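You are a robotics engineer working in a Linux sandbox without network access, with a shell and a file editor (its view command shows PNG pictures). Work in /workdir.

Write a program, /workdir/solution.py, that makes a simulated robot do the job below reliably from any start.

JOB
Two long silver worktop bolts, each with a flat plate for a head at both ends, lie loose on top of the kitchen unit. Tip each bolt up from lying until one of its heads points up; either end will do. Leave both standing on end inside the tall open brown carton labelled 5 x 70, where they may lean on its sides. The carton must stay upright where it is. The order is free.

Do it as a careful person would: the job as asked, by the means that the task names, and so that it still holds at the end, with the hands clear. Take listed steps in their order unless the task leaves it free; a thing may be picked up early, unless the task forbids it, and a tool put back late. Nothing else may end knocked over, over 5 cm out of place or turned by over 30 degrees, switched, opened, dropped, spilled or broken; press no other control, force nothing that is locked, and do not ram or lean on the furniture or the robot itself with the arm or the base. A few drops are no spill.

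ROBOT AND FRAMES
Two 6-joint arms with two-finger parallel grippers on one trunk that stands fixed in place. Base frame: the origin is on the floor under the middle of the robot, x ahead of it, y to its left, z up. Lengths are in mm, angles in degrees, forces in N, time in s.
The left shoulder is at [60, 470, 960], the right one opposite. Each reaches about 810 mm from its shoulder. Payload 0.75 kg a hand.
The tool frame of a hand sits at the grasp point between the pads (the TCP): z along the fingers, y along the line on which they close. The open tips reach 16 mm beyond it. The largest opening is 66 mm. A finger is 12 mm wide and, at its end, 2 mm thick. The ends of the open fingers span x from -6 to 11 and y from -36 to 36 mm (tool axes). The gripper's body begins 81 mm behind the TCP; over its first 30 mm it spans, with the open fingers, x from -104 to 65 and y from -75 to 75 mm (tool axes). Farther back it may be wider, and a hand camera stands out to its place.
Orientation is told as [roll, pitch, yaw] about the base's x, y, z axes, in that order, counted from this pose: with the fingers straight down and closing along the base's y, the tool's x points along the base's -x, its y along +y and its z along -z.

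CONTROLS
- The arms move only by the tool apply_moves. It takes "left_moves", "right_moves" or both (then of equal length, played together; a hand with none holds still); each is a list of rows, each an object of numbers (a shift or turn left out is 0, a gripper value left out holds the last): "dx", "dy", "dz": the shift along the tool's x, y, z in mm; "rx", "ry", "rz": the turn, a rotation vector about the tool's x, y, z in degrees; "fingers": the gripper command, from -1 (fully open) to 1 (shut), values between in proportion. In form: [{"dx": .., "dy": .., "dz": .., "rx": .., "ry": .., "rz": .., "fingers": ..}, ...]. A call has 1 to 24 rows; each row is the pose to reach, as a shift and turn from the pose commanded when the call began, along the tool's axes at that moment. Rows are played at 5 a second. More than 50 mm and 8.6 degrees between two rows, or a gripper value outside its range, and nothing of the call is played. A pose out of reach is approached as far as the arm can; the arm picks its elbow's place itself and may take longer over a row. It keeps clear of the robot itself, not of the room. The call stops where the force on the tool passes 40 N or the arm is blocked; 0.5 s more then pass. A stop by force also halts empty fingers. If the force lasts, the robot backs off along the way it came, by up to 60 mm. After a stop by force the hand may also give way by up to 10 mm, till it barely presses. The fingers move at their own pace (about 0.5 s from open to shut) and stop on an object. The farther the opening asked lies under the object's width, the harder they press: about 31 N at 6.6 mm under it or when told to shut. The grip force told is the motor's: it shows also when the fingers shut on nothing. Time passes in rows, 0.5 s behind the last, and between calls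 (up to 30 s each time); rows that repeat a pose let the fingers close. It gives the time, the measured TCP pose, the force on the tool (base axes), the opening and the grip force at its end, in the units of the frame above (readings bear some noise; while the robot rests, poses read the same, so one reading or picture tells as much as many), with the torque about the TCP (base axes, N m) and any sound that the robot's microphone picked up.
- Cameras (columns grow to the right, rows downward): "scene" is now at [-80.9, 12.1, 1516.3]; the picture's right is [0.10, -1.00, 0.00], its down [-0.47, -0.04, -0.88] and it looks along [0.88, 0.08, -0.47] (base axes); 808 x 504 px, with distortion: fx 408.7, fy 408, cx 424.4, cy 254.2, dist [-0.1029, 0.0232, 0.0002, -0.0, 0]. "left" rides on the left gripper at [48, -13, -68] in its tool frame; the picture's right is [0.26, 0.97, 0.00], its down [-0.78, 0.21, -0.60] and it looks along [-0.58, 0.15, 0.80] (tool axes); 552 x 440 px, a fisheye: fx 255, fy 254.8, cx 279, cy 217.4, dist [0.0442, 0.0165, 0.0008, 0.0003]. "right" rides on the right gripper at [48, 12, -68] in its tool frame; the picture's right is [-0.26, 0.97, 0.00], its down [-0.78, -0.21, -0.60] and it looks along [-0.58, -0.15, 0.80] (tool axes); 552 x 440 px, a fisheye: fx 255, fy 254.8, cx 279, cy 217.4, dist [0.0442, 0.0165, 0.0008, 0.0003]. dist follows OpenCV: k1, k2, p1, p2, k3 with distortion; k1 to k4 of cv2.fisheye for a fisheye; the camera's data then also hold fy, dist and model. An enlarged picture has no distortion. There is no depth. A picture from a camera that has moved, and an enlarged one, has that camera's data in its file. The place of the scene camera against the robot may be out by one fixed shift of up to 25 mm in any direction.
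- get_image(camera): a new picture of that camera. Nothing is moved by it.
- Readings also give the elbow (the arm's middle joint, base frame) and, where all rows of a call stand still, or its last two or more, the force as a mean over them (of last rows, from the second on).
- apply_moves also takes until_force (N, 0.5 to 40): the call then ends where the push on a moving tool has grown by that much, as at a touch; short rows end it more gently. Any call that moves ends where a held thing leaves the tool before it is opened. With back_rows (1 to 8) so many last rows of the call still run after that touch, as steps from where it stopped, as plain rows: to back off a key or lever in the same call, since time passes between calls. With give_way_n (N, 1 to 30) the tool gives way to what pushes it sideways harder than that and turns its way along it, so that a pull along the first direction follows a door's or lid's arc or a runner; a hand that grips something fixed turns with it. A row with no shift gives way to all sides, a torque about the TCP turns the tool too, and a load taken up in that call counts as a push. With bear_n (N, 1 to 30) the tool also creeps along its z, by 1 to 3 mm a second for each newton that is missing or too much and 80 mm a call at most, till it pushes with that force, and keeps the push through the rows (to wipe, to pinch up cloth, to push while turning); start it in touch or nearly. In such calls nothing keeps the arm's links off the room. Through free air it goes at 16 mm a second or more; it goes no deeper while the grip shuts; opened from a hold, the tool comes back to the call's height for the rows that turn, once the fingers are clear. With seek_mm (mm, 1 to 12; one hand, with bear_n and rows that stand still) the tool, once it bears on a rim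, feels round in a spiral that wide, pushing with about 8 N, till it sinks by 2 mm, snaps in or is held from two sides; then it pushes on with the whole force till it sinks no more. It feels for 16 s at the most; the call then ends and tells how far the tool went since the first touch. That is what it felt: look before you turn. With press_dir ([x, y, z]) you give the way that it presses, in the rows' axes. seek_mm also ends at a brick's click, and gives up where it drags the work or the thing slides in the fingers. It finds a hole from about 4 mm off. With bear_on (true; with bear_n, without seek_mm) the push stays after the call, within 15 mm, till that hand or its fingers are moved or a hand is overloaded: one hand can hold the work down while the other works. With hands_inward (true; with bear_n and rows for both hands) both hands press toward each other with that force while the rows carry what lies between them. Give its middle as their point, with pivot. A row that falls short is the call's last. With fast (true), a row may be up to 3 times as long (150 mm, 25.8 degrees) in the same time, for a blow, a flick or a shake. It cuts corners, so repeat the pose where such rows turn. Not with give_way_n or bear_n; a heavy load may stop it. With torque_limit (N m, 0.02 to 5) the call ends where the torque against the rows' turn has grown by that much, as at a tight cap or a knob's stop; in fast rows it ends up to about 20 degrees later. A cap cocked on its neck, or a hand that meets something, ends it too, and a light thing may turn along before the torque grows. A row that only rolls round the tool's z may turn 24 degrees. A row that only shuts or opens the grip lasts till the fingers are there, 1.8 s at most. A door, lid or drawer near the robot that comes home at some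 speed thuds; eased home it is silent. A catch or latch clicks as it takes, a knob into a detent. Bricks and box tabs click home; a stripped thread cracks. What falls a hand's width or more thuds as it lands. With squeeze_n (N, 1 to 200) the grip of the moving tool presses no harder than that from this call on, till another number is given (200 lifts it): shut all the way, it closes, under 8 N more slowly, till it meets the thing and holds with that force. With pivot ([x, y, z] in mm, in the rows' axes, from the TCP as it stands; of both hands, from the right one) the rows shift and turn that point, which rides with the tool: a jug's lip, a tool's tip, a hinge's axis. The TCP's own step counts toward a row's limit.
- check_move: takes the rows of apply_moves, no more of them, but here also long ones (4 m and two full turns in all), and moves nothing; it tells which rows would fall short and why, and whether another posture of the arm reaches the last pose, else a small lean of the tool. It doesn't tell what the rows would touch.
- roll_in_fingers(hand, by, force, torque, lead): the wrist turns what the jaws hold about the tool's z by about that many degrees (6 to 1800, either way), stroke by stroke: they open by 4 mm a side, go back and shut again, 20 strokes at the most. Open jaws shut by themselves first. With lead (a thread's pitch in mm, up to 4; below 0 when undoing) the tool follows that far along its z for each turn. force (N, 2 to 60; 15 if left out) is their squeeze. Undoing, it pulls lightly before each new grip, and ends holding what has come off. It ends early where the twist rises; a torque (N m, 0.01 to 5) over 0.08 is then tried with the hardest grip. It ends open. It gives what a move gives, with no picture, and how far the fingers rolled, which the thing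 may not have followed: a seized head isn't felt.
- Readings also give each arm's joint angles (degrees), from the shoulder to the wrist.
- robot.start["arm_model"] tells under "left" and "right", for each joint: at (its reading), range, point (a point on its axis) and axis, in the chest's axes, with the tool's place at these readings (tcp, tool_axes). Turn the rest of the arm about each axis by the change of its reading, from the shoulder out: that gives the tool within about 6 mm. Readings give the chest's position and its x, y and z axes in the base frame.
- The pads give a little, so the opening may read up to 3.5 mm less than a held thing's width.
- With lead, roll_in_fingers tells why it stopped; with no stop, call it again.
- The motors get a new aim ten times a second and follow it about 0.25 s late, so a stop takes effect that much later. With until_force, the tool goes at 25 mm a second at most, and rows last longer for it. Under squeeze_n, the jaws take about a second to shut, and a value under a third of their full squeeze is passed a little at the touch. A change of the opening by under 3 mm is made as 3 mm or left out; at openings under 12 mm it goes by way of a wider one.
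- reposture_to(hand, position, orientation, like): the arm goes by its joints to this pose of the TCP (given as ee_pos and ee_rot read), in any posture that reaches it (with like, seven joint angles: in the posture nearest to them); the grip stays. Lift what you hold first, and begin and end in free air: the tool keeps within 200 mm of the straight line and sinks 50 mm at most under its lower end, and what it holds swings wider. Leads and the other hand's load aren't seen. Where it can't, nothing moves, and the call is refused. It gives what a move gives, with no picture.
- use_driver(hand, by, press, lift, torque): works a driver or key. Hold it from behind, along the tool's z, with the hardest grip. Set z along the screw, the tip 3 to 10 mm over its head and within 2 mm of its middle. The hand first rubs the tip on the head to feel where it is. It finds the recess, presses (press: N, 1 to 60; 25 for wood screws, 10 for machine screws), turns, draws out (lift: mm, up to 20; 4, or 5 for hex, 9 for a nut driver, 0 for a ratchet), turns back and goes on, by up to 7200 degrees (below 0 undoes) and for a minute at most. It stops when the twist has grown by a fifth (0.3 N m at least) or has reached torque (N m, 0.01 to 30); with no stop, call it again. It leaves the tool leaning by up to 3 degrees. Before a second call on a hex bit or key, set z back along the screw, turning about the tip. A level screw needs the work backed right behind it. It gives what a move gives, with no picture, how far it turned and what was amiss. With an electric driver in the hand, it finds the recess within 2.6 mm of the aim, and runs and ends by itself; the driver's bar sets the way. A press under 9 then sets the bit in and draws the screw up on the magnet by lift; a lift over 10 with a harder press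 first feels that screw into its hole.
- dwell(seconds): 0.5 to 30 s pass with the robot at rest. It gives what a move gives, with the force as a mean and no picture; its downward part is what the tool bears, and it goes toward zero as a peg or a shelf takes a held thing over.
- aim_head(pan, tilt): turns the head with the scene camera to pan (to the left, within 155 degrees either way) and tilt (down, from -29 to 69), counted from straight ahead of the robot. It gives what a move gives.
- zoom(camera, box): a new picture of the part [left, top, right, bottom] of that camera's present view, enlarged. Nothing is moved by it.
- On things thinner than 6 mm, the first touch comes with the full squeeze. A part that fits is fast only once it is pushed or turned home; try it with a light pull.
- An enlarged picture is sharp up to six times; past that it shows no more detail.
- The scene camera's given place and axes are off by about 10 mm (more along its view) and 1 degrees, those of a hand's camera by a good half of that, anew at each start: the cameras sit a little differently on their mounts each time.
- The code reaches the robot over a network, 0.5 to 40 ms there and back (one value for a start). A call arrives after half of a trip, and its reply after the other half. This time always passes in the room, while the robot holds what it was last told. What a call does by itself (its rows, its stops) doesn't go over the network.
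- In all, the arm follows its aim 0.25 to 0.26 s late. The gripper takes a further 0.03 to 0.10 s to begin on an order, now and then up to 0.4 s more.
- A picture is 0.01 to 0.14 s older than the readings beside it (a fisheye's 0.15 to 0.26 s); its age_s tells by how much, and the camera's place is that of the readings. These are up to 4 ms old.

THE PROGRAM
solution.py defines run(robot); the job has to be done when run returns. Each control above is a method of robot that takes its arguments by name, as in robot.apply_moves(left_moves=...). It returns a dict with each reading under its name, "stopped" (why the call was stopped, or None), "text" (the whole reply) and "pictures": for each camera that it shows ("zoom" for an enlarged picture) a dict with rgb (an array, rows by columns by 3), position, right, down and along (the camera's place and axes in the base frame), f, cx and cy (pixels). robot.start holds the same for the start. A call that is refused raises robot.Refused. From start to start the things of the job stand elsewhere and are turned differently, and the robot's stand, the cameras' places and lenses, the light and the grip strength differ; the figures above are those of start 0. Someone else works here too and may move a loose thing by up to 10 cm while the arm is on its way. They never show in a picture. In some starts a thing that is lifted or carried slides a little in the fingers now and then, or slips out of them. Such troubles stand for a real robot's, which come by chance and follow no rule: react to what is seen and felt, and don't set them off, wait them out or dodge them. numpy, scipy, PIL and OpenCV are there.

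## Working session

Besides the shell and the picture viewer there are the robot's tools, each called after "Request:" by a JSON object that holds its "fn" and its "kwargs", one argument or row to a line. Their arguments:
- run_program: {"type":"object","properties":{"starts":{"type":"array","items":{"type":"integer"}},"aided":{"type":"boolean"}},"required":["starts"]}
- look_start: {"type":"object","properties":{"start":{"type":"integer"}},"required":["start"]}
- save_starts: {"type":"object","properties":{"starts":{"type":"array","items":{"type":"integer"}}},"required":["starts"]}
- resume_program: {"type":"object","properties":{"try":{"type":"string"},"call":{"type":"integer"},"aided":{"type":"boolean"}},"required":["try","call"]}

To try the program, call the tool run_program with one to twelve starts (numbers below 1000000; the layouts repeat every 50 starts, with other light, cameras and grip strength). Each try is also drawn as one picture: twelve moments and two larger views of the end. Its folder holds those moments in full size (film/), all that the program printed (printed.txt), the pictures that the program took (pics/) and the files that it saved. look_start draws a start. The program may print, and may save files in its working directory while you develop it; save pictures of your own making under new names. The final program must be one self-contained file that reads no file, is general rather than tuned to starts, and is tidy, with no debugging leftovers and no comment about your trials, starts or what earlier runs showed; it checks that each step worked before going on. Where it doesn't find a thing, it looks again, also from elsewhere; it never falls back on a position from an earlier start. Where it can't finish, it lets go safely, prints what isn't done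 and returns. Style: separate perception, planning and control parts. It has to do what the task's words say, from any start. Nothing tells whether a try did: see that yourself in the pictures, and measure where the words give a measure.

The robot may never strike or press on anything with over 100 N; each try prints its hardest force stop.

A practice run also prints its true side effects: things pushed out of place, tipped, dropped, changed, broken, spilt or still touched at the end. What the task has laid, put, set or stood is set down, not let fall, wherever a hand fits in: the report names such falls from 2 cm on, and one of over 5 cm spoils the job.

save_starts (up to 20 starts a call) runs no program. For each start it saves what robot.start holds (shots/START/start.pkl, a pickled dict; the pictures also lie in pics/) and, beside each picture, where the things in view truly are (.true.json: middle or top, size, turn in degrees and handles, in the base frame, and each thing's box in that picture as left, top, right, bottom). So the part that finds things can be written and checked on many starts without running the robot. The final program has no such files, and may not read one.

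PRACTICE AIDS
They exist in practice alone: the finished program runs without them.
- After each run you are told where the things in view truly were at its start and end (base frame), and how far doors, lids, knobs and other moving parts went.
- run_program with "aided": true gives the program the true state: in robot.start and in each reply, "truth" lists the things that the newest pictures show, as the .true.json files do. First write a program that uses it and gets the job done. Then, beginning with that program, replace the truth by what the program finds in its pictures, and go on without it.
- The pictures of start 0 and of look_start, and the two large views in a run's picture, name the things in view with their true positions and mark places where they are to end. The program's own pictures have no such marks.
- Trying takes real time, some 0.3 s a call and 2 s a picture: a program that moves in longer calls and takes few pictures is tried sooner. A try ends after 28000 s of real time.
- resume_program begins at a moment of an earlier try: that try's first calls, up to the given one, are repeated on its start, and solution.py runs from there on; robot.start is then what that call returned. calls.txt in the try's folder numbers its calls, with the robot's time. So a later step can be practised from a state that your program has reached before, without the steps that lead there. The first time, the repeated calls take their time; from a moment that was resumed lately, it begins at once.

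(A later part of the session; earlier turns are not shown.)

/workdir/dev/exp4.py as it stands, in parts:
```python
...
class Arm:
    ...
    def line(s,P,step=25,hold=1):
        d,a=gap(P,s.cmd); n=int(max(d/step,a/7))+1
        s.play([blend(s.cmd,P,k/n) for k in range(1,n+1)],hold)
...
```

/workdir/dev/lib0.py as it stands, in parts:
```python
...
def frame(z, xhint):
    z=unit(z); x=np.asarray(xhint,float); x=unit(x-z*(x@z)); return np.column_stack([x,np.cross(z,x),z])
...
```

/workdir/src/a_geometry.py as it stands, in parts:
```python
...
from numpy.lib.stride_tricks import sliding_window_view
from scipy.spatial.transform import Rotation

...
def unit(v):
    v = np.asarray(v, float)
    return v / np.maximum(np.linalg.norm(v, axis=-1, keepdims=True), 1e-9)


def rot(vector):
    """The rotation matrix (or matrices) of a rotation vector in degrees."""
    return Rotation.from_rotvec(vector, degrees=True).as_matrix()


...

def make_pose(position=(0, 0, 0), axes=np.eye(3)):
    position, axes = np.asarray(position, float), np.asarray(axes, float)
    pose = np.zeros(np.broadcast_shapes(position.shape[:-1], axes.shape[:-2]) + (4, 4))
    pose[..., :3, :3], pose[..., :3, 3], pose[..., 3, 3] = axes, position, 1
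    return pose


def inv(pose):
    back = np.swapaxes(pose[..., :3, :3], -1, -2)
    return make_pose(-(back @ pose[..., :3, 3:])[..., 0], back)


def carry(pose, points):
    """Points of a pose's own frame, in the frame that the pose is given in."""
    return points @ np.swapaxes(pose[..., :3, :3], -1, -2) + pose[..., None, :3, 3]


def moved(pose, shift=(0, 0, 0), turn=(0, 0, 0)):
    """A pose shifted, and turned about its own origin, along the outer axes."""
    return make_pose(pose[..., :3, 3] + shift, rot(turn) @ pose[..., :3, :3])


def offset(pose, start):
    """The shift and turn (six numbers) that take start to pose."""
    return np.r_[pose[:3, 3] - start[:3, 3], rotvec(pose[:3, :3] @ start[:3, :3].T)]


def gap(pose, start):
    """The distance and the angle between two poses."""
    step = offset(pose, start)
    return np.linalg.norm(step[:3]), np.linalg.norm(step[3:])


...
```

View /workdir/dbg/m.png

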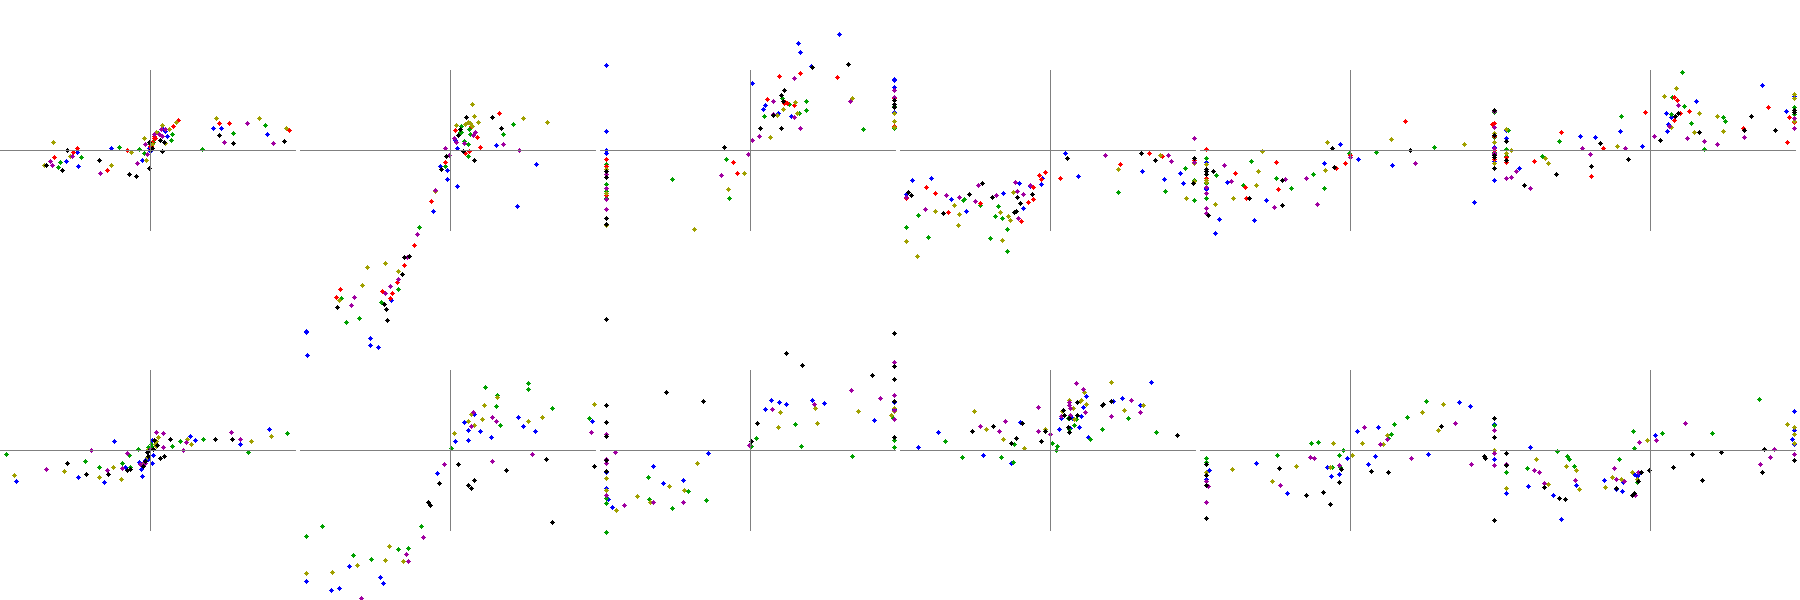

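View /workdir/dbg/m2.png

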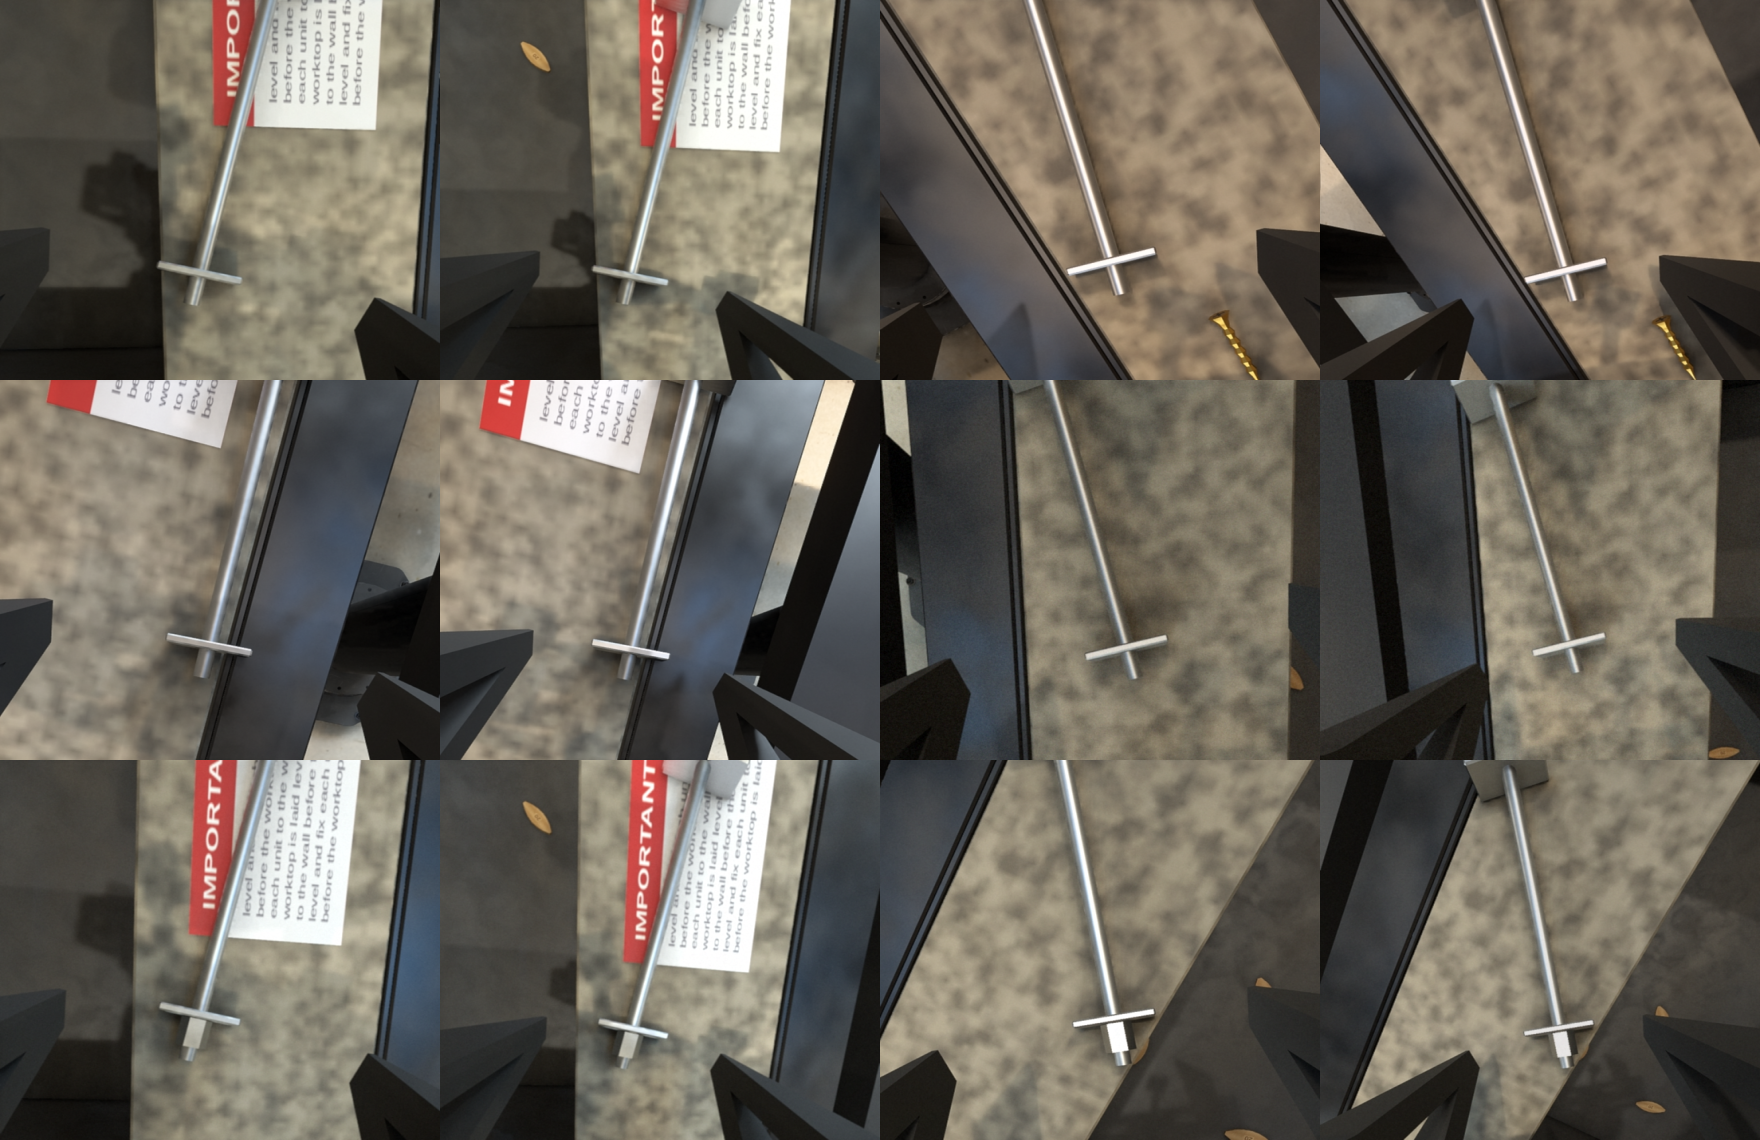

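```bash
cd /workdir
sed -i 's/^from scipy.spatial.transform import Rotation/from scipy.spatial import ConvexHull\nfrom scipy.spatial.transform import Rotation/' src/a_geometry.py
cat > src/b_shapes.py <<'EOF'


def box_corners(low, high):
    return np.array(list(itertools.product(*zip(low, high))), float)


def box_edges(corners):
    return [(corners[i], corners[i | bit]) for bit in (1, 2, 4) for i in range(8) if not i & bit]


def ring(x, radius, sides):
    """The corners of a regular polygon round the x axis."""
    angle = np.arange(sides) * 2 * np.pi / sides
    return np.c_[np.full(sides, x), radius * np.cos(angle), radius * np.sin(angle)]


def loop(corners):
    return list(zip(corners, np.roll(corners, -1, 0)))


def along_edges(edges, spacing):
    """Evenly spread points on straight edges, and the edges' directions there."""
    points, tangents = [np.zeros((0, 3))], [np.zeros((0, 3))]
    for a, b in edges:
        count = max(1, round(np.linalg.norm(b - a) / spacing))
        points.append(a + np.outer((np.arange(count) + 0.5) / count, b - a))
        tangents.append(np.tile(unit(b - a), (count, 1)))
    return np.vstack(points), np.vstack(tangents)


class Shape:
    """A thing made of convex solids, with the edges that it shows in a picture.

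    Rods are round parts on the x axis, (from, to, radius); their outline depends on the eye.
    """

    def __init__(self, solids, edges=(), rods=(), spacing=4.0):
        self.solids, self.rods, self.spacing = solids, rods, spacing
        self.corners = np.vstack(solids)
        self.planes = [np.unique(ConvexHull(s).equations.round(6), axis=0) for s in solids]
        self.points, self.tangents = along_edges(edges, spacing)

    def hides(self, points, eye, grow=-0.15):
        """Which points (own frame) the solids, grown by so much, hide from the eye."""
        hidden = np.zeros(len(points), bool)
        for planes in self.planes:
            outside = points @ planes[:, :3].T + planes[:, 3] - grow
            rate = (eye - points) @ planes[:, :3].T
            share = -outside / np.where(np.abs(rate) < 1e-9, 1e-9, rate)
            enter = np.where(rate <= -1e-9, share, 0).max(1)
            leave = np.where(rate > -1e-9, share, 1).min(1)
            hidden |= np.maximum(enter, 0) < leave
        return hidden

    def outline(self, eye):
        """The edge points that the eye (own frame) sees, and the edges' directions."""
        aside = unit(np.cross(X, eye))
        sides = [(a * X + s * r * aside, b * X + s * r * aside)
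                 for a, b, r in self.rods for s in (-1, 1)]
        points, tangents = along_edges(sides, self.spacing)
        points, tangents = np.vstack([self.points, points]), np.vstack([self.tangents, tangents])
        seen = ~self.hides(points, eye)
        return points[seen], tangents[seen]


# The bolt's frame: x along the rod toward the nut, y along the plates' long sides.
BOLT_HALF = 75.0
ROD_RADIUS = 3.0
PLATE_X = {1: 54.5, -1: -61.5}
PLATE_HALF = np.array([1.5, 15.0, 8.0])
NUT_END, NUT_RADIUS = 69.0, 5.77

# The carton's frame: z up from the middle of its foot, the label toward -y, the flap at +y.
CARTON_HALF = np.array([40.0, 31.0])
CARTON_HEIGHT = 140.0
CARD = 1.5
FLAP_TOP = np.array([37.0, 205.0])
LABEL = (-32.0, 32.0, 80.0, 132.0)


def bolt_shape():
    plates = [box_corners(x * X - PLATE_HALF, x * X + PLATE_HALF) for x in PLATE_X.values()]
    nut = [ring(x, NUT_RADIUS, 6) for x in (PLATE_X[1] + PLATE_HALF[0], NUT_END)]
    ends = [ring(x, ROD_RADIUS, 8) for x in (-BOLT_HALF, BOLT_HALF)]
    edges = (box_edges(plates[0]) + box_edges(plates[1]) + list(zip(*nut)) + loop(nut[1])
             + loop(ends[0]) + loop(ends[1]))
    return Shape(plates + [np.vstack(nut), np.vstack(ends)], edges,
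                 [(-BOLT_HALF, BOLT_HALF, ROD_RADIUS)], 3.0)


def carton_shape():
    (w, d), h, t = CARTON_HALF, CARTON_HEIGHT, CARD
    flap = np.array([[x, y - back, z] for x in (-w, w) for back in (t, 0)
                     for y, z in ((d, h), FLAP_TOP)])
    walls = [box_corners(low, high) for low, high in (
        ([-w, -d, 0], [w, t - d, h]), ([-w, d - t, 0], [w, d, h]), ([-w, -d, 0], [t - w, d, h]),
        ([w - t, -d, 0], [w, d, h]), ([-w, -d, 0], [w, d, t]))]
    left, right, low, high = LABEL
    label = np.array([[left, -d, low], [right, -d, low], [right, -d, high], [left, -d, high]])
    mouth = np.array([[t - w, t - d, h], [w - t, t - d, h], [w - t, d - t, h], [t - w, d - t, h]])
    edges = (box_edges(box_corners([-w, -d, 0], [w, d, h])) + loop(mouth) + loop(label)
             + [(a, b) for a, b in box_edges(flap) if max(a[2], b[2]) > h])
    return Shape(walls + [flap], edges, spacing=7.0)


def finger_corners(opening):
    """The corners of the two tapering fingers in the tool frame."""
    levels = ((16, -2, 8, 0, 2), (-39, -24, 27, 4, 26), (-50, -29, 30, 5, 27),
              (-75, -22, 22, 6, 27))
    return [np.array([[x, side * (opening / 2 + y), z] for z, x0, x1, y0, y1 in levels
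                      for x in (x0, x1) for y in (y0, y1)], float) for side in (-1, 1)]


def hand_shape(opening):
    """The gripper in its tool frame: fingers, rail, camera, the mount opposite, and wrist."""
    parts = [box_corners(low, high) for low, high in (
        ([-20, -75, -112], [32, 75, -75]), ([30, -26, -95], [65, 26, -68]),
        ([-104, -25, -145], [-45, 25, -81]), ([-45, -32, -225], [30, 32, -112]))]
    solids = finger_corners(opening) + parts
    edges = [(s[i], s[j]) for s in solids for face in ConvexHull(s).simplices
             for i, j in itertools.combinations(face, 2)]
    return Shape(solids, edges, spacing=12.0)


BOLT, CARTON = bolt_shape(), carton_shape()
EOF
cat > src/c_vision.py <<'EOF'


# ======================================================================================
# Perception
# ======================================================================================

EDGE_CONTRAST = 1.5     # the step in Lab units per pixel that counts as half an edge
EDGE_BINS = 12


class View:
    """A picture, its camera, and the things in it that may hide others."""

    def __init__(self, picture):
        axes = np.column_stack([picture[name] for name in ("right", "down", "along")])
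        self.pose = make_pose(picture["position"], Rotation.from_matrix(axes).as_matrix())
        self.focal = np.array([picture["f"], picture.get("fy", picture["f"])])
        self.centre = np.array([picture["cx"], picture["cy"]])
        self.lens = np.array(picture.get("dist", np.zeros(5)), float)
        self.fisheye = picture.get("model") == "fisheye"
        self.rgb = np.asarray(picture["rgb"])
        self.size = np.array(self.rgb.shape[1::-1])
        lab = cv2.cvtColor(self.rgb.astype(np.float32) / 255, cv2.COLOR_RGB2Lab)
        self.lab = cv2.GaussianBlur(lab, (0, 0), 0.7)
        self.blockers = []
        self.maps = {}

    @property
    def eye(self):
        return self.pose[:3, 3]

    def project(self, points):
        local = (points - self.eye) @ self.pose[:3, :3]
        k = self.lens
        if self.fisheye:
            aside = np.maximum(np.linalg.norm(local[..., :2], axis=-1, keepdims=True), 1e-9)
            a = np.arctan2(aside, local[..., 2:])
            flat = local[..., :2] / aside * a * np.polyval(np.r_[k[3::-1], 1], a * a)
        else:
            flat = local[..., :2] / np.maximum(local[..., 2:], 1e-3)
            r2 = np.minimum((flat ** 2).sum(-1, keepdims=True), 4.0)
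            flat = flat * (1 + r2 * (k[0] + r2 * (k[1] + r2 * k[4])))
        return flat * self.focal + self.centre

    def inside(self, pixels, border=3):
        return ((pixels > border) & (pixels < self.size - 1 - border)).all(-1)

    def scale(self, point):
        """Pixels per millimetre at this point."""
        return self.focal[0] / np.linalg.norm(point - self.eye)

    def unblocked(self, points):
        free = np.ones(len(points), bool)
        for shape, pose, grow in self.blockers:
            back = inv(pose)
            free &= ~shape.hides(carry(back, points), carry(back, self.eye[None])[0], grow)
        return free

    def outline(self, shape, pose):
        """A thing's edge points (world), their pixels and the edges' normals in the picture."""
        points, tangents = shape.outline(carry(inv(pose), self.eye[None])[0])
        points, tangents = carry(pose, points), tangents @ pose[:3, :3].T
        pixels = self.project(points)
        along = unit(self.project(points + 0.5 * tangents) - pixels)
        return points, pixels, along[:, ::-1] * [-1, 1]

    def colours(self, pixels):
        flat = pixels.reshape(len(pixels), -1, 2).astype(np.float32)
        found = cv2.remap(self.lab, flat, None, cv2.INTER_LINEAR, borderMode=cv2.BORDER_REPLICATE)
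        return found.reshape(pixels.shape[:-1] + (3,))

    def nearest_edges(self, pixels, normals, reach):
        """For each point: how far along its normal an edge of the picture lies, and how clear."""
        span = int(np.ceil(2.5 * reach)) + 2
        steps = np.arange(-span, span + 1.0)
        sideways = np.arange(-4, 5, 2.0)[:, None] * (normals[:, None, ::-1] * [-1, 1])
        spots = (pixels[:, None] + steps[:, None] * normals[:, None])[:, :, None]
        profile = self.colours(spots + sideways[:, None]).mean(2)
        slope = np.linalg.norm(profile[:, 2:] - profile[:, :-2], axis=-1) / 2
        before, peak, after = slope[:, :-2], slope[:, 1:-1], slope[:, 2:]
        place = steps[2:-2] + (after - before) / np.maximum(4 * peak - 2 * (before + after), 1e-6)
        clarity = np.where((peak >= before) & (peak > after),
                           peak ** 2 / (peak ** 2 + EDGE_CONTRAST ** 2), 0)
        merit = clarity * np.exp(-0.5 * (place / reach) ** 2)
        best = np.arange(len(pixels)), merit.argmax(1)
        return np.where(merit[best] > 0, place[best], 0), merit[best]

    def edge_maps(self, shrink):
        """One shrunk map for each direction, high near the edges that run that way."""
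        if shrink not in self.maps:
            dx, dy = (cv2.Sobel(self.lab, -1, *order) / 8 for order in ((1, 0), (0, 1)))
            xx, xy, yy = (cv2.GaussianBlur((a * b).sum(-1), (0, 0), 0.8)
                          for a, b in ((dx, dx), (dx, dy), (dy, dy)))
            usual = np.minimum(cv2.blur(xx + yy, (25, 25)), 30)
            maps = []
            for angle in np.arange(EDGE_BINS) * 2 * np.pi / EDGE_BINS:
                agree = np.maximum((xx - yy) * np.cos(angle) + 2 * xy * np.sin(angle), 0)
                agree *= (agree / (xx + yy + 1e-6)) ** 3
                agree /= xx + yy + EDGE_CONTRAST ** 2 + 0.3 * usual
                agree = cv2.dilate(agree.astype(np.float32), np.ones((shrink | 1,) * 2))
                agree = cv2.GaussianBlur(agree, (0, 0), 0.7 * shrink)[::shrink, ::shrink]
                maps.append(agree - 0.7 * cv2.blur(agree, (15, 15)))
            self.maps[shrink] = np.array(maps)
        return self.maps[shrink]


def sweep(view, shape, poses, reach, grain, plane=None, keep=6):
    """Slide each trial pose's outline over the picture, by up to reach, in steps of grain.

    Returns the best unlike poses, best first. They are shifted across the line of sight, or
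    within the plane with the given normal.
    """
    found = []
    for pose in poses:
        origin = pose[:3, 3]
        points, pixels, normals = view.outline(shape, pose)
        scale = view.scale(origin)
        use = view.inside(pixels, -reach * scale / 2) & view.unblocked(points)
        if use.sum() < 20:
            continue
        shrink = max(1, round(grain * scale))
        span = int(reach * scale / shrink) + 1
        cells = np.round(pixels[use] / shrink).astype(int)
        corner = cells.min(0) - span
        maps = view.edge_maps(shrink)
        top = max(0, -corner.min(), *(cells.max(0) + span + 1 - maps.shape[:0:-1]))
        maps = np.pad(maps, ((0, 0), (top, top), (top, top))) if top else maps
        windows = sliding_window_view(maps, (2 * span + 1,) * 2, (1, 2))
        bins = np.round(np.arctan2(normals[use, 1], normals[use, 0]) * EDGE_BINS / np.pi)
        cells += top - span
        score = windows[bins.astype(int) % EDGE_BINS, cells[:, 1], cells[:, 0]].sum(0)
        score /= use.sum() + 20
        sight = unit(origin - view.eye)
        normal = sight if plane is None else plane
        ways = np.linalg.svd(normal[None])[2][1:]
        to_ways = np.linalg.inv(view.project(origin + ways) - view.project(origin))
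        for _ in range(2):
            row, column = np.unravel_index(score.argmax(), score.shape)
            shift = (np.array([column, row]) - span) * shrink @ to_ways @ ways
            found.append((score[row, column], moved(pose, shift)))
            score[max(0, row - 3):row + 4, max(0, column - 3):column + 4] = -1
    best = []
    for score, pose in sorted(found, key=lambda item: -item[0]):
        if all(np.greater(gap(pose, other), (4 * grain, 8)).any() for other in best):
            best.append(pose)
            if len(best) == keep:
                break
    return best


class Fit:
    """A thing's pose, drawn onto the edges in one or more views, and how well they bear it out.

    The prior is a pose and the spread of the six offsets from it; start is the first guess.
    """

    def __init__(self, shape, views, start, spread, prior=None, reaches=(5, 4, 3, 2, 1.5, 1, 1)):
        prior = start if prior is None else prior
        stiffness = np.diag(1 / np.square(np.asarray(spread, float)))
        self.pose = start
        for reach in reaches:
            slopes, errors, merits = self.match(shape, views, reach)
            weighted = slopes.T * merits / (2 * reach) ** 2
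            self.information = weighted @ slopes + stiffness
            step = np.linalg.solve(self.information,
                                   weighted @ errors + stiffness @ offset(prior, self.pose))
            self.pose = moved(self.pose, step[:3], step[3:])
        merits = self.match(shape, views, 1.0)[2]
        self.count = len(merits)
        self.score = merits.sum() / (self.count + 10)

    def match(self, shape, views, reach):
        slopes, errors, merits = [np.zeros((0, 6))], [[]], [[]]
        for view in views:
            points, pixels, normals = view.outline(shape, self.pose)
            use = view.inside(pixels) & view.unblocked(points)
            if not use.any():
                continue
            points, pixels, normals = points[use], pixels[use], normals[use]
            pull = ((view.project(points + 0.1 * np.eye(3)[:, None]) - pixels) * normals).sum(-1)
            pull = pull.T / 0.1
            slopes.append(np.c_[pull, np.radians(np.cross(points - self.pose[:3, 3], pull))])
            error, merit = view.nearest_edges(pixels, normals, reach)
            errors.append(error)
            merits.append(merit)
        return np.vstack(slopes), np.concatenate(errors), np.concatenate(merits)
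EOF
cat > dev/tools.py <<'EOF'
import pickle,glob,time,json,sys
import numpy as np
np.set_printoptions(precision=2,suppress=True,linewidth=170)
for f in sorted(glob.glob('/workdir/src/*.py')): exec(compile(open(f).read(),f,'exec'))
def draw(view,items,up=1):
    im=view.rgb[:,:,::-1].copy()
    if up!=1: im=cv2.resize(im,None,fx=up,fy=up,interpolation=cv2.INTER_CUBIC)
    for shape,pose in items:
        pts,px,n=view.outline(shape,pose); use=view.inside(px)&view.unblocked(pts)
        if not use.any(): continue
        e,m=view.nearest_edges(px[use],n[use],1.0)
        for p,nn,mm in zip((px[use]+.5)*up-.5,n[use],m):
            t=nn[::-1]*[-1,1]*1.5*up
            cv2.line(im,tuple(np.round((p-t)*16).astype(int)),tuple(np.round((p+t)*16).astype(int)),(0,255,0) if mm>0.4 else (0,0,255),1,cv2.LINE_AA,4)
    return im
def crop(view,im,shape,pose,size,pad=12):
    px=view.project(carry(pose,shape.corners)); lo=np.clip(px.min(0)-pad,0,view.size-20).astype(int); hi=np.clip(px.max(0)+pad,lo+20,view.size).astype(int)
    k=im.shape[1]/view.size[0]; c=im[int(lo[1]*k):int(hi[1]*k),int(lo[0]*k):int(hi[0]*k)]
    return fitin(c,size)
def fitin(c,size):
    s=min(size[0]/c.shape[1],size[1]/c.shape[0]); c=cv2.resize(c,(max(1,int(c.shape[1]*s)),max(1,int(c.shape[0]*s))),interpolation=cv2.INTER_AREA if s<1 else cv2.INTER_CUBIC)
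    return np.pad(c,((0,size[1]-c.shape[0]),(0,size[0]-c.shape[1]),(0,0)))
def grid(ims,cols,out='/workdir/dbg/m.png'):
    ims=list(ims)
    while len(ims)%cols: ims.append(np.zeros_like(ims[0]))
    cv2.imwrite(out,np.vstack([np.hstack(ims[k:k+cols]) for k in range(0,len(ims),cols)]))
def label(im,t): cv2.putText(im,t,(3,14),0,0.45,(0,255,255),1,cv2.LINE_AA); return im
def true_carton(t):
    R=rot(t['yaw']*Z); return make_pose(np.array([*t['centre'][:2],945.])-3*R[:,1],R)
def true_bolt(t): return make_pose(t['centre'],rot(t['yaw']*Z))
def load_pic(f):
    d=json.load(open(f[:-3]+'json')); d['rgb']=cv2.imread(f)[:,:,::-1].copy(); return d
EOF
cat > dev/t1.py <<'EOF'
from tools import *
ims=[];FITS=[]
for s in (0,1,3,6,7,8):
    d=pickle.load(open(f'../runs/007_start{s}/data.pkl','rb'))
    T=true_carton([t for t in d['start']['truth'] if 'box' in t['name']][0])
    for k,x in enumerate([x for x in d['data'] if x['tag']=='carton']):
        v=View(x['pic']); t0=time.time()
        c=sweep(v,CARTON,[moved(T,turn=a*Z,shift=dz*Z) for a in (-4,0,4) for dz in (-20,0,20)],45,1.5,Z,3)
        f=max((Fit(CARTON,[v],p,[50,50,50,2,2,10],reaches=(8,6,5,4,3,2,1.5,1,1)) for p in c),key=lambda f:f.score)
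        print(s,offset(f.pose,T),round(f.score,2),f.count,round(time.time()-t0,2)); FITS.append((s,k,f.pose))
        if k==2: ims.append(crop(v,draw(v,[(CARTON,f.pose)],2),CARTON,f.pose,(520,760)))
grid(ims,3); pickle.dump(FITS,open('cf.pkl','wb'))
EOF
cd dev; python3 t1.py
```

```text
0 [17.04  5.78 -8.31  0.3  -0.71 -0.47] 0.64 177 0.2
0 [ 4.83 -2.94 -9.55 -0.3  -0.59  0.02] 0.66 173 0.2
0 [11.92  0.25 -7.84 -0.11 -0.75 -0.29] 0.67 175 0.19
1 [27.06 -4.05 -9.72 -0.62 -0.04  0.63] 0.66 205 0.2
1 [ 20.19 -14.24 -12.62  -0.61   0.31   0.49] 0.68 221 0.2
1 [ 24.26  -9.48 -10.44  -0.65   0.07   0.44] 0.68 223 0.19
3 [  2.     2.9  -34.18   0.32   0.6    0.13] 0.6 190 0.19
3 [  3.12  -7.17 -36.     0.38   0.29   0.26] 0.61 189 0.19
3 [  2.91  -2.2  -35.47   0.41   0.67   0.14] 0.63 185 0.18
6 [  7.02  11.2  -22.17  -0.4   -0.29   0.75] 0.68 171 0.18
6 [  1.19   3.74 -26.92  -0.38   0.18   0.9 ] 0.7 160 0.19
6 [  5.58   7.18 -25.34  -0.22   0.17   0.51] 0.64 169 0.18
7 [-16.21 -11.75   2.75   0.51  -0.67   0.36] 0.78 148 0.18
7 [-10.04  -8.15   8.34   0.54  -1.1   -0.72] 0.72 157 0.2
7 [-13.63  -9.6    5.52   0.62  -0.87  -0.61] 0.77 115 0.2
8 [-15.32 -28.26   4.    -0.2    0.22  -1.51] 0.8 223 0.2
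8 [-19.29 -25.5    0.27  -0.57   0.58  -0.91] 0.75 229 0.2
8 [-17.4  -27.35   2.34  -0.42   0.43  -1.21] 0.78 210 0.19
```

View /workdir/dbg/m.png

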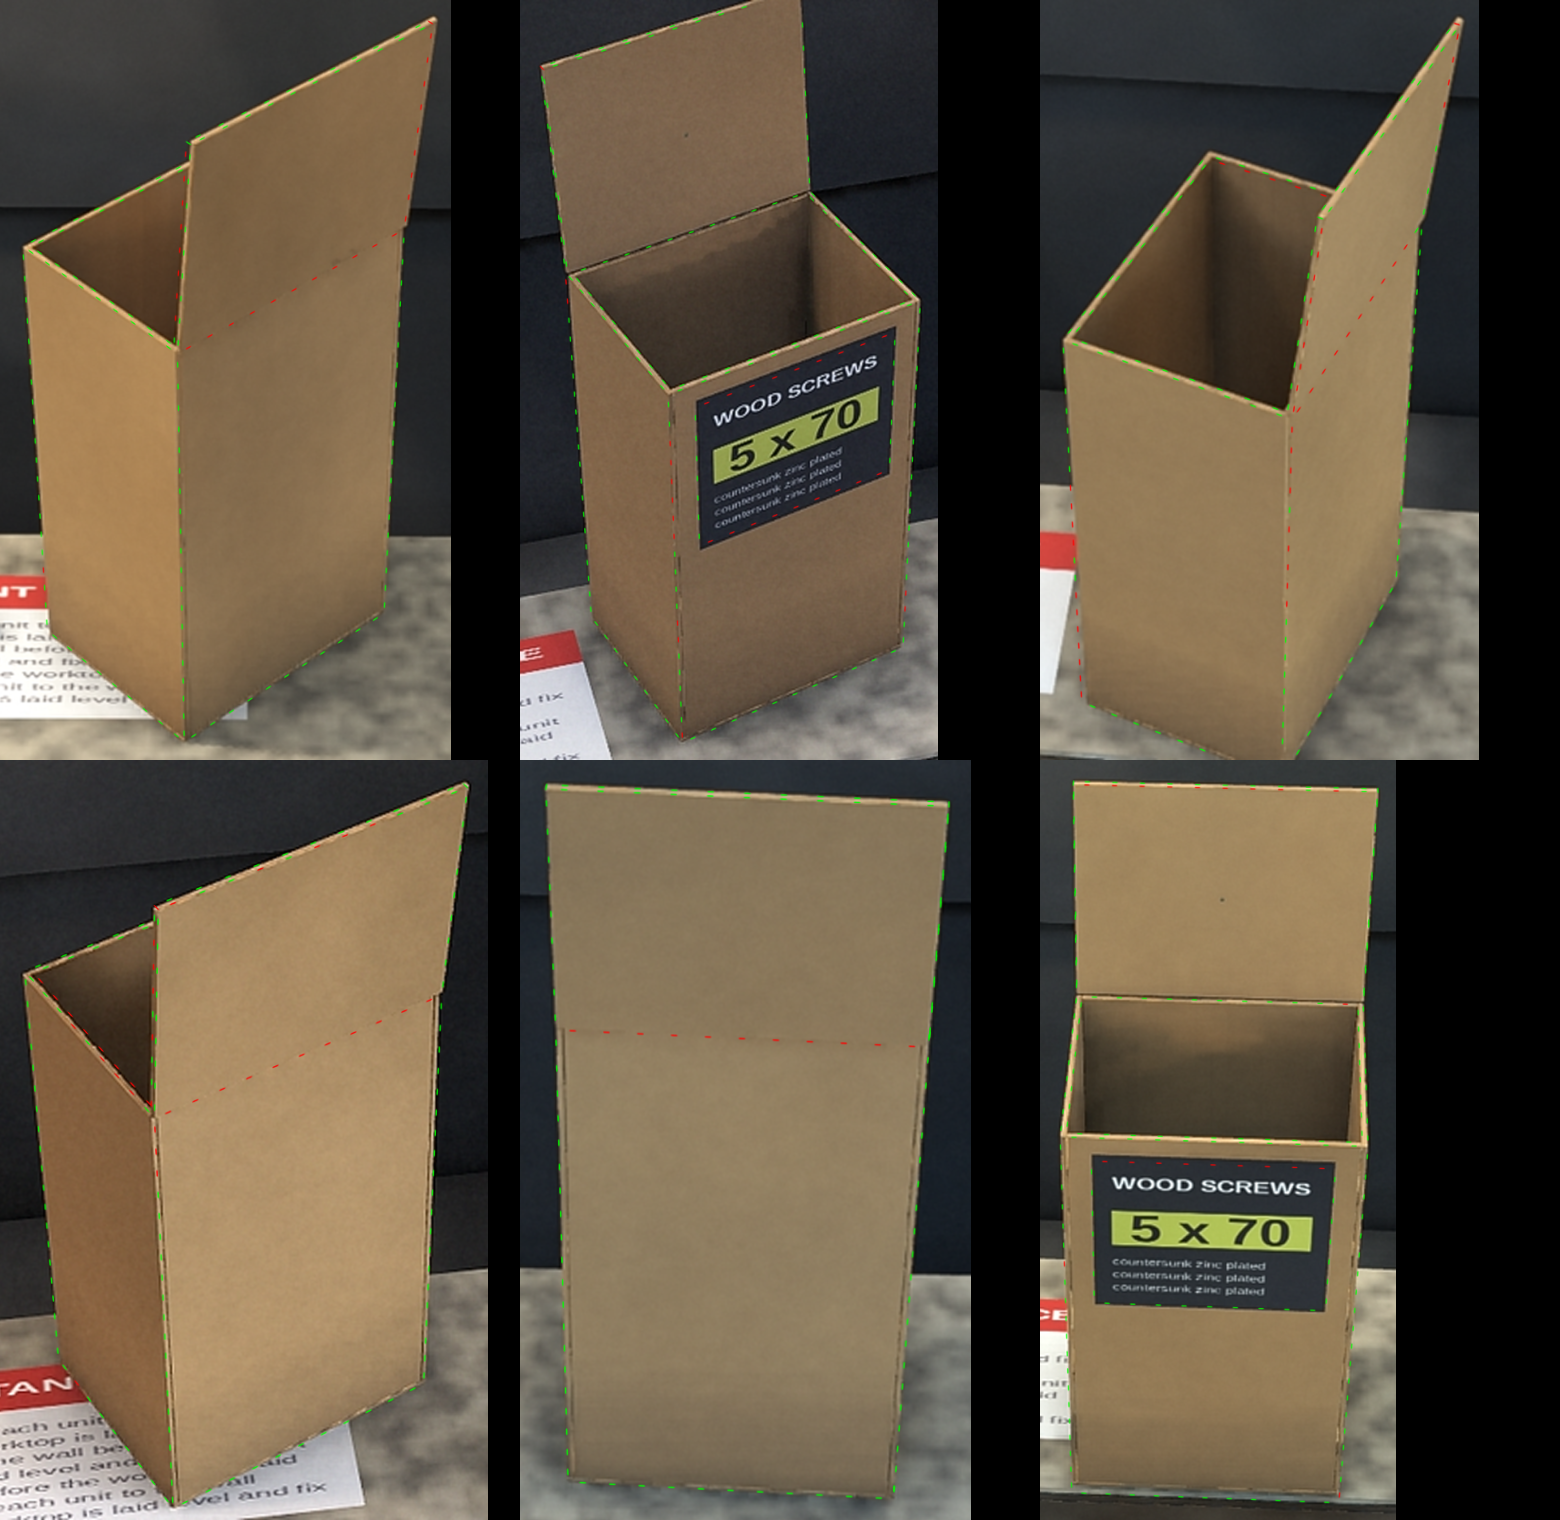

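```bash
cd /workdir/dev; cat > t2.py <<'EOF'
from tools import *
import tools
def cshape(p):
    w,d,h,t,fw,fy,fz,hy,lw,l0,l1=p
    flap=np.array([[x,y-back,z] for x in (-fw,fw) for back in (t,0) for y,z in ((d+hy,h),(fy,fz))])
    walls=[box_corners(low,high) for low,high in (([-w,-d,0],[w,t-d,h]),([-w,d-t,0],[w,d,h]),([-w,-d,0],[t-w,d,h]),([w-t,-d,0],[w,d,h]),([-w,-d,0],[w,d,t]))]
    lab=np.array([[-lw,-d,l0],[lw,-d,l0],[lw,-d,l1],[-lw,-d,l1]])
    mouth=np.array([[t-w,t-d,h],[w-t,t-d,h],[w-t,d-t,h],[t-w,d-t,h]])
    e=[(a,b) for a,b in box_edges(box_corners([-w,-d,0],[w,d,h])) if min(a[1]+a[2],b[1]+b[2])<d+h-1]
    edges=e+loop(mouth)+loop(lab)+[(a,b) for a,b in box_edges(flap) if max(a[2],b[2])>h]
    return Shape(walls+[flap],edges,spacing=7.0)
V=[]
for s,k,P in pickle.load(open('cf.pkl','rb')):
    d=pickle.load(open(f'../runs/007_start{s}/data.pkl','rb'))
    V.append([View([x for x in d['data'] if x['tag']=='carton'][k]['pic']),P,true_carton([t for t in d['start']['truth'] if 'box' in t['name']][0])])
def ev(p,upd=False):
    S=cshape(p); tot=0
    for it in V:
        f=Fit(S,[it[0]],it[1],[50,50,50,2,2,10],reaches=(2,1.5,1,1) if upd else (1.2,1,1)); tot+=f.score
        if upd: it[1]=f.pose
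    return tot/len(V)
p=np.array([40,30,140,1.5,40,37,205,0,32,79,134.])
for step in (1,1,0.5,0.5,0.25,0.25):
    ev(p,True); best=ev(p)
    for i in range(len(p)):
        if i==6: continue
        for sg in (1,-1):
            q=p.copy(); q[i]+=sg*step*(0.5 if i==3 else 1); e=ev(q)
            if e>best: best,p=e,q; break
    print(p,best,flush=True)
for it in V: print(offset(it[1],it[2]))
EOF
time python3 t2.py
cat > t3.py <<'EOF'
from tools import *
def bshape(p):
    r,x1,x2,pt,pw,ph,ne,nr,nang=p
    H=np.array([pt,pw,ph]); plates=[box_corners(x*X-H,x*X+H) for x in (x1,x2)]
    nut=[ring(x,nr,6)@rot(nang*X) for x in (x1+pt,ne)]
    ends=[ring(x,r,8) for x in (-75,75)]
    edges=box_edges(plates[0])+box_edges(plates[1])+list(zip(*nut))+loop(nut[1])+loop(ends[0])+loop(ends[1])
    return Shape(plates+[np.vstack(nut),np.vstack(ends)],edges,[(-75,75,r)],3.0)
V=[]
for s in (0,1,3,6,7,8):
    d=pickle.load(open(f'../runs/007_start{s}/data.pkl','rb'))
    bs=sorted([t for t in d['start']['truth'] if 'bolt' in t['name']],key=lambda t:-t['centre'][1])
    for b,x in zip(bs,[x for x in d['data'] if x['tag']=='bolt']):
        v=View(x['pic']); T=true_bolt(b); t0=time.time()
        c=sweep(v,BOLT,[moved(T,turn=a*Z,shift=dz*Z) for a in (-3,-1,1,3) for dz in (-30,-15,0,15)],45,0.8,Z,4)
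        f=max((Fit(BOLT,[v],p,[50,50,50,3,3,10]) for p in c),key=lambda f:f.score)
        print(s,offset(f.pose,T),round(f.score,2),f.count,round(time.time()-t0,2)); V.append([v,f.pose,T])
def ev(p,upd=False):
    S=bshape(p); tot=0
    for it in V:
        f=Fit(S,[it[0]],it[1],[50,50,50,3,3,10],reaches=(2,1.5,1,1) if upd else (1.2,1,1)); tot+=f.score
        if upd: it[1]=f.pose
    return tot/len(V)
p=np.array([3,54.5,-61.5,1.5,15,8,69,5.77,0]); print(ev(p),ev(p+np.eye(9)[8]*30))
if ev(p+np.eye(9)[8]*30)>ev(p): p[8]=30
for step in (0.5,0.5,0.5,0.25,0.25,0.12):
    ev(p,True); best=ev(p)
    for i in range(8):
        for sg in (1,-1):
            q=p.copy(); q[i]+=sg*step*(0.5 if i in(0,3) else 1); e=ev(q)
            if e>best: best,p=e,q; break
    print(p,best,flush=True)
S=bshape(p)
grid([crop(v,draw(v,[(S,P)],2),S,P,(900,330)) for v,P,T in V[:8]],2)
EOF
python3 t3.py
```

```text
[ 40.   30.  140.    1.5  40.   38.  205.    1.   32.   78.  134. ] 0.808189917955387
[ 40.   30.  140.    1.5  40.   38.  205.    1.   32.   78.  134. ] 0.8103884018901056
[ 40.   30.  140.    1.5  40.   37.5 205.    1.5  32.   78.5 134. ] 0.8151255740499807
[ 40.   30.  140.    1.5  40.   38.  205.    1.5  32.   78.5 134. ] 0.8226265611074717
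[ 40.    30.   140.     1.62  40.    38.   205.     1.5   32.    78.5  134.25] 0.8253111269080562
[ 40.    30.   140.     1.62  40.    38.25 205.     1.5   32.    78.5  134.25] 0.8253423360512454
[ 9.93  5.74 -2.14  0.11 -1.08  0.16]
[ 0.21 -3.91 -5.41 -0.58 -0.85  0.18]
[ 6.04 -0.26 -2.62 -0.28 -1.04  0.21]
[24.25 -3.04 -7.5  -0.5  -0.3   0.97]
[ 18.55 -13.87 -11.6   -0.47   0.08   0.72]
[22.36 -9.03 -9.03 -0.55 -0.21  0.78]
[ -2.28   1.99 -28.56  -0.23   0.17  -0.04]
[ -2.97  -8.45 -29.59   0.17   0.22  -0.03]
[ -1.74  -3.53 -29.29  -0.07   0.23   0.06]
[  2.84  11.49 -17.94  -0.68  -0.34   0.89]
[ -2.05   3.46 -23.76  -0.56   0.2    0.94]
[  1.2    7.   -20.85  -0.68  -0.03   0.89]
[-17.36 -11.72   2.67   0.52  -0.26   0.35]
[-11.45  -8.07   8.51   0.59  -0.66  -0.76]
[-14.86  -9.49   5.5    0.65  -0.39  -0.58]
[-13.69 -28.37   3.57  -0.2   -0.49  -1.35]
[-19.16 -25.45  -0.14  -0.61   0.43  -1.16]
[-17.84 -27.34   2.26  -0.43   0.31  -1.22]
0 [ 6.21 -0.78 -4.61  1.11  0.13  0.75] 0.65 207 0.24
0 [ 2.42 -0.48  0.63 -0.65  0.59 -0.57] 0.66 216 0.2
1 [17.84 -9.34 -7.03 -0.17  0.92  0.84] 0.7 214 0.19
1 [25.59 -8.39 -7.19 -1.17  1.11 -0.07] 0.71 206 0.2
3 [  6.66  -1.67 -40.     1.26  -0.09   0.5 ] 0.73 209 0.21
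3 [ -3.52  -4.57 -28.02   0.1   -0.07   0.84] 0.67 210 0.22
6 [ -4.47   5.34 -19.7    0.1   -0.08   1.14] 0.55 217 0.21
6 [  4.36   4.58 -22.7   -2.49   0.74  -1.  ] 0.58 210 0.19
7 [-17.87 -11.08   9.78   0.81   2.    -1.06] 0.59 211 0.2
7 [-14.21 -10.72  -1.05  -1.03   0.66  -2.57] 0.55 207 0.19
8 [-10.47 -27.97   0.45   0.95   0.6   -0.03] 0.66 205 0.2
8 [ -9.69 -30.94  -4.65  -1.84  -0.37  -1.78] 0.67 205 0.21
0.646821021683432 0.6172081996105822
[  3.    55.   -62.     1.5   15.     8.    69.     5.77   0.  ] 0.6751177495547974
[  3.    55.   -62.     1.5   15.     7.5   69.     5.77   0.  ] 0.6765006083253837
[  3.    55.   -62.     1.5   14.5    7.5   69.     5.77   0.  ] 0.6859393906405677
[  3.    55.   -62.     1.5   14.5    7.5   69.     5.77   0.  ] 0.6864030828893505
[  3.    55.   -62.     1.5   14.5    7.5   69.     5.77   0.  ] 0.6862262545949571
[  3.    54.88 -61.88   1.5   14.62   7.5   69.     5.89   0.  ] 0.6879259293782679
real	0m13.131s
user	0m12.840s
sys	0m0.311s
```

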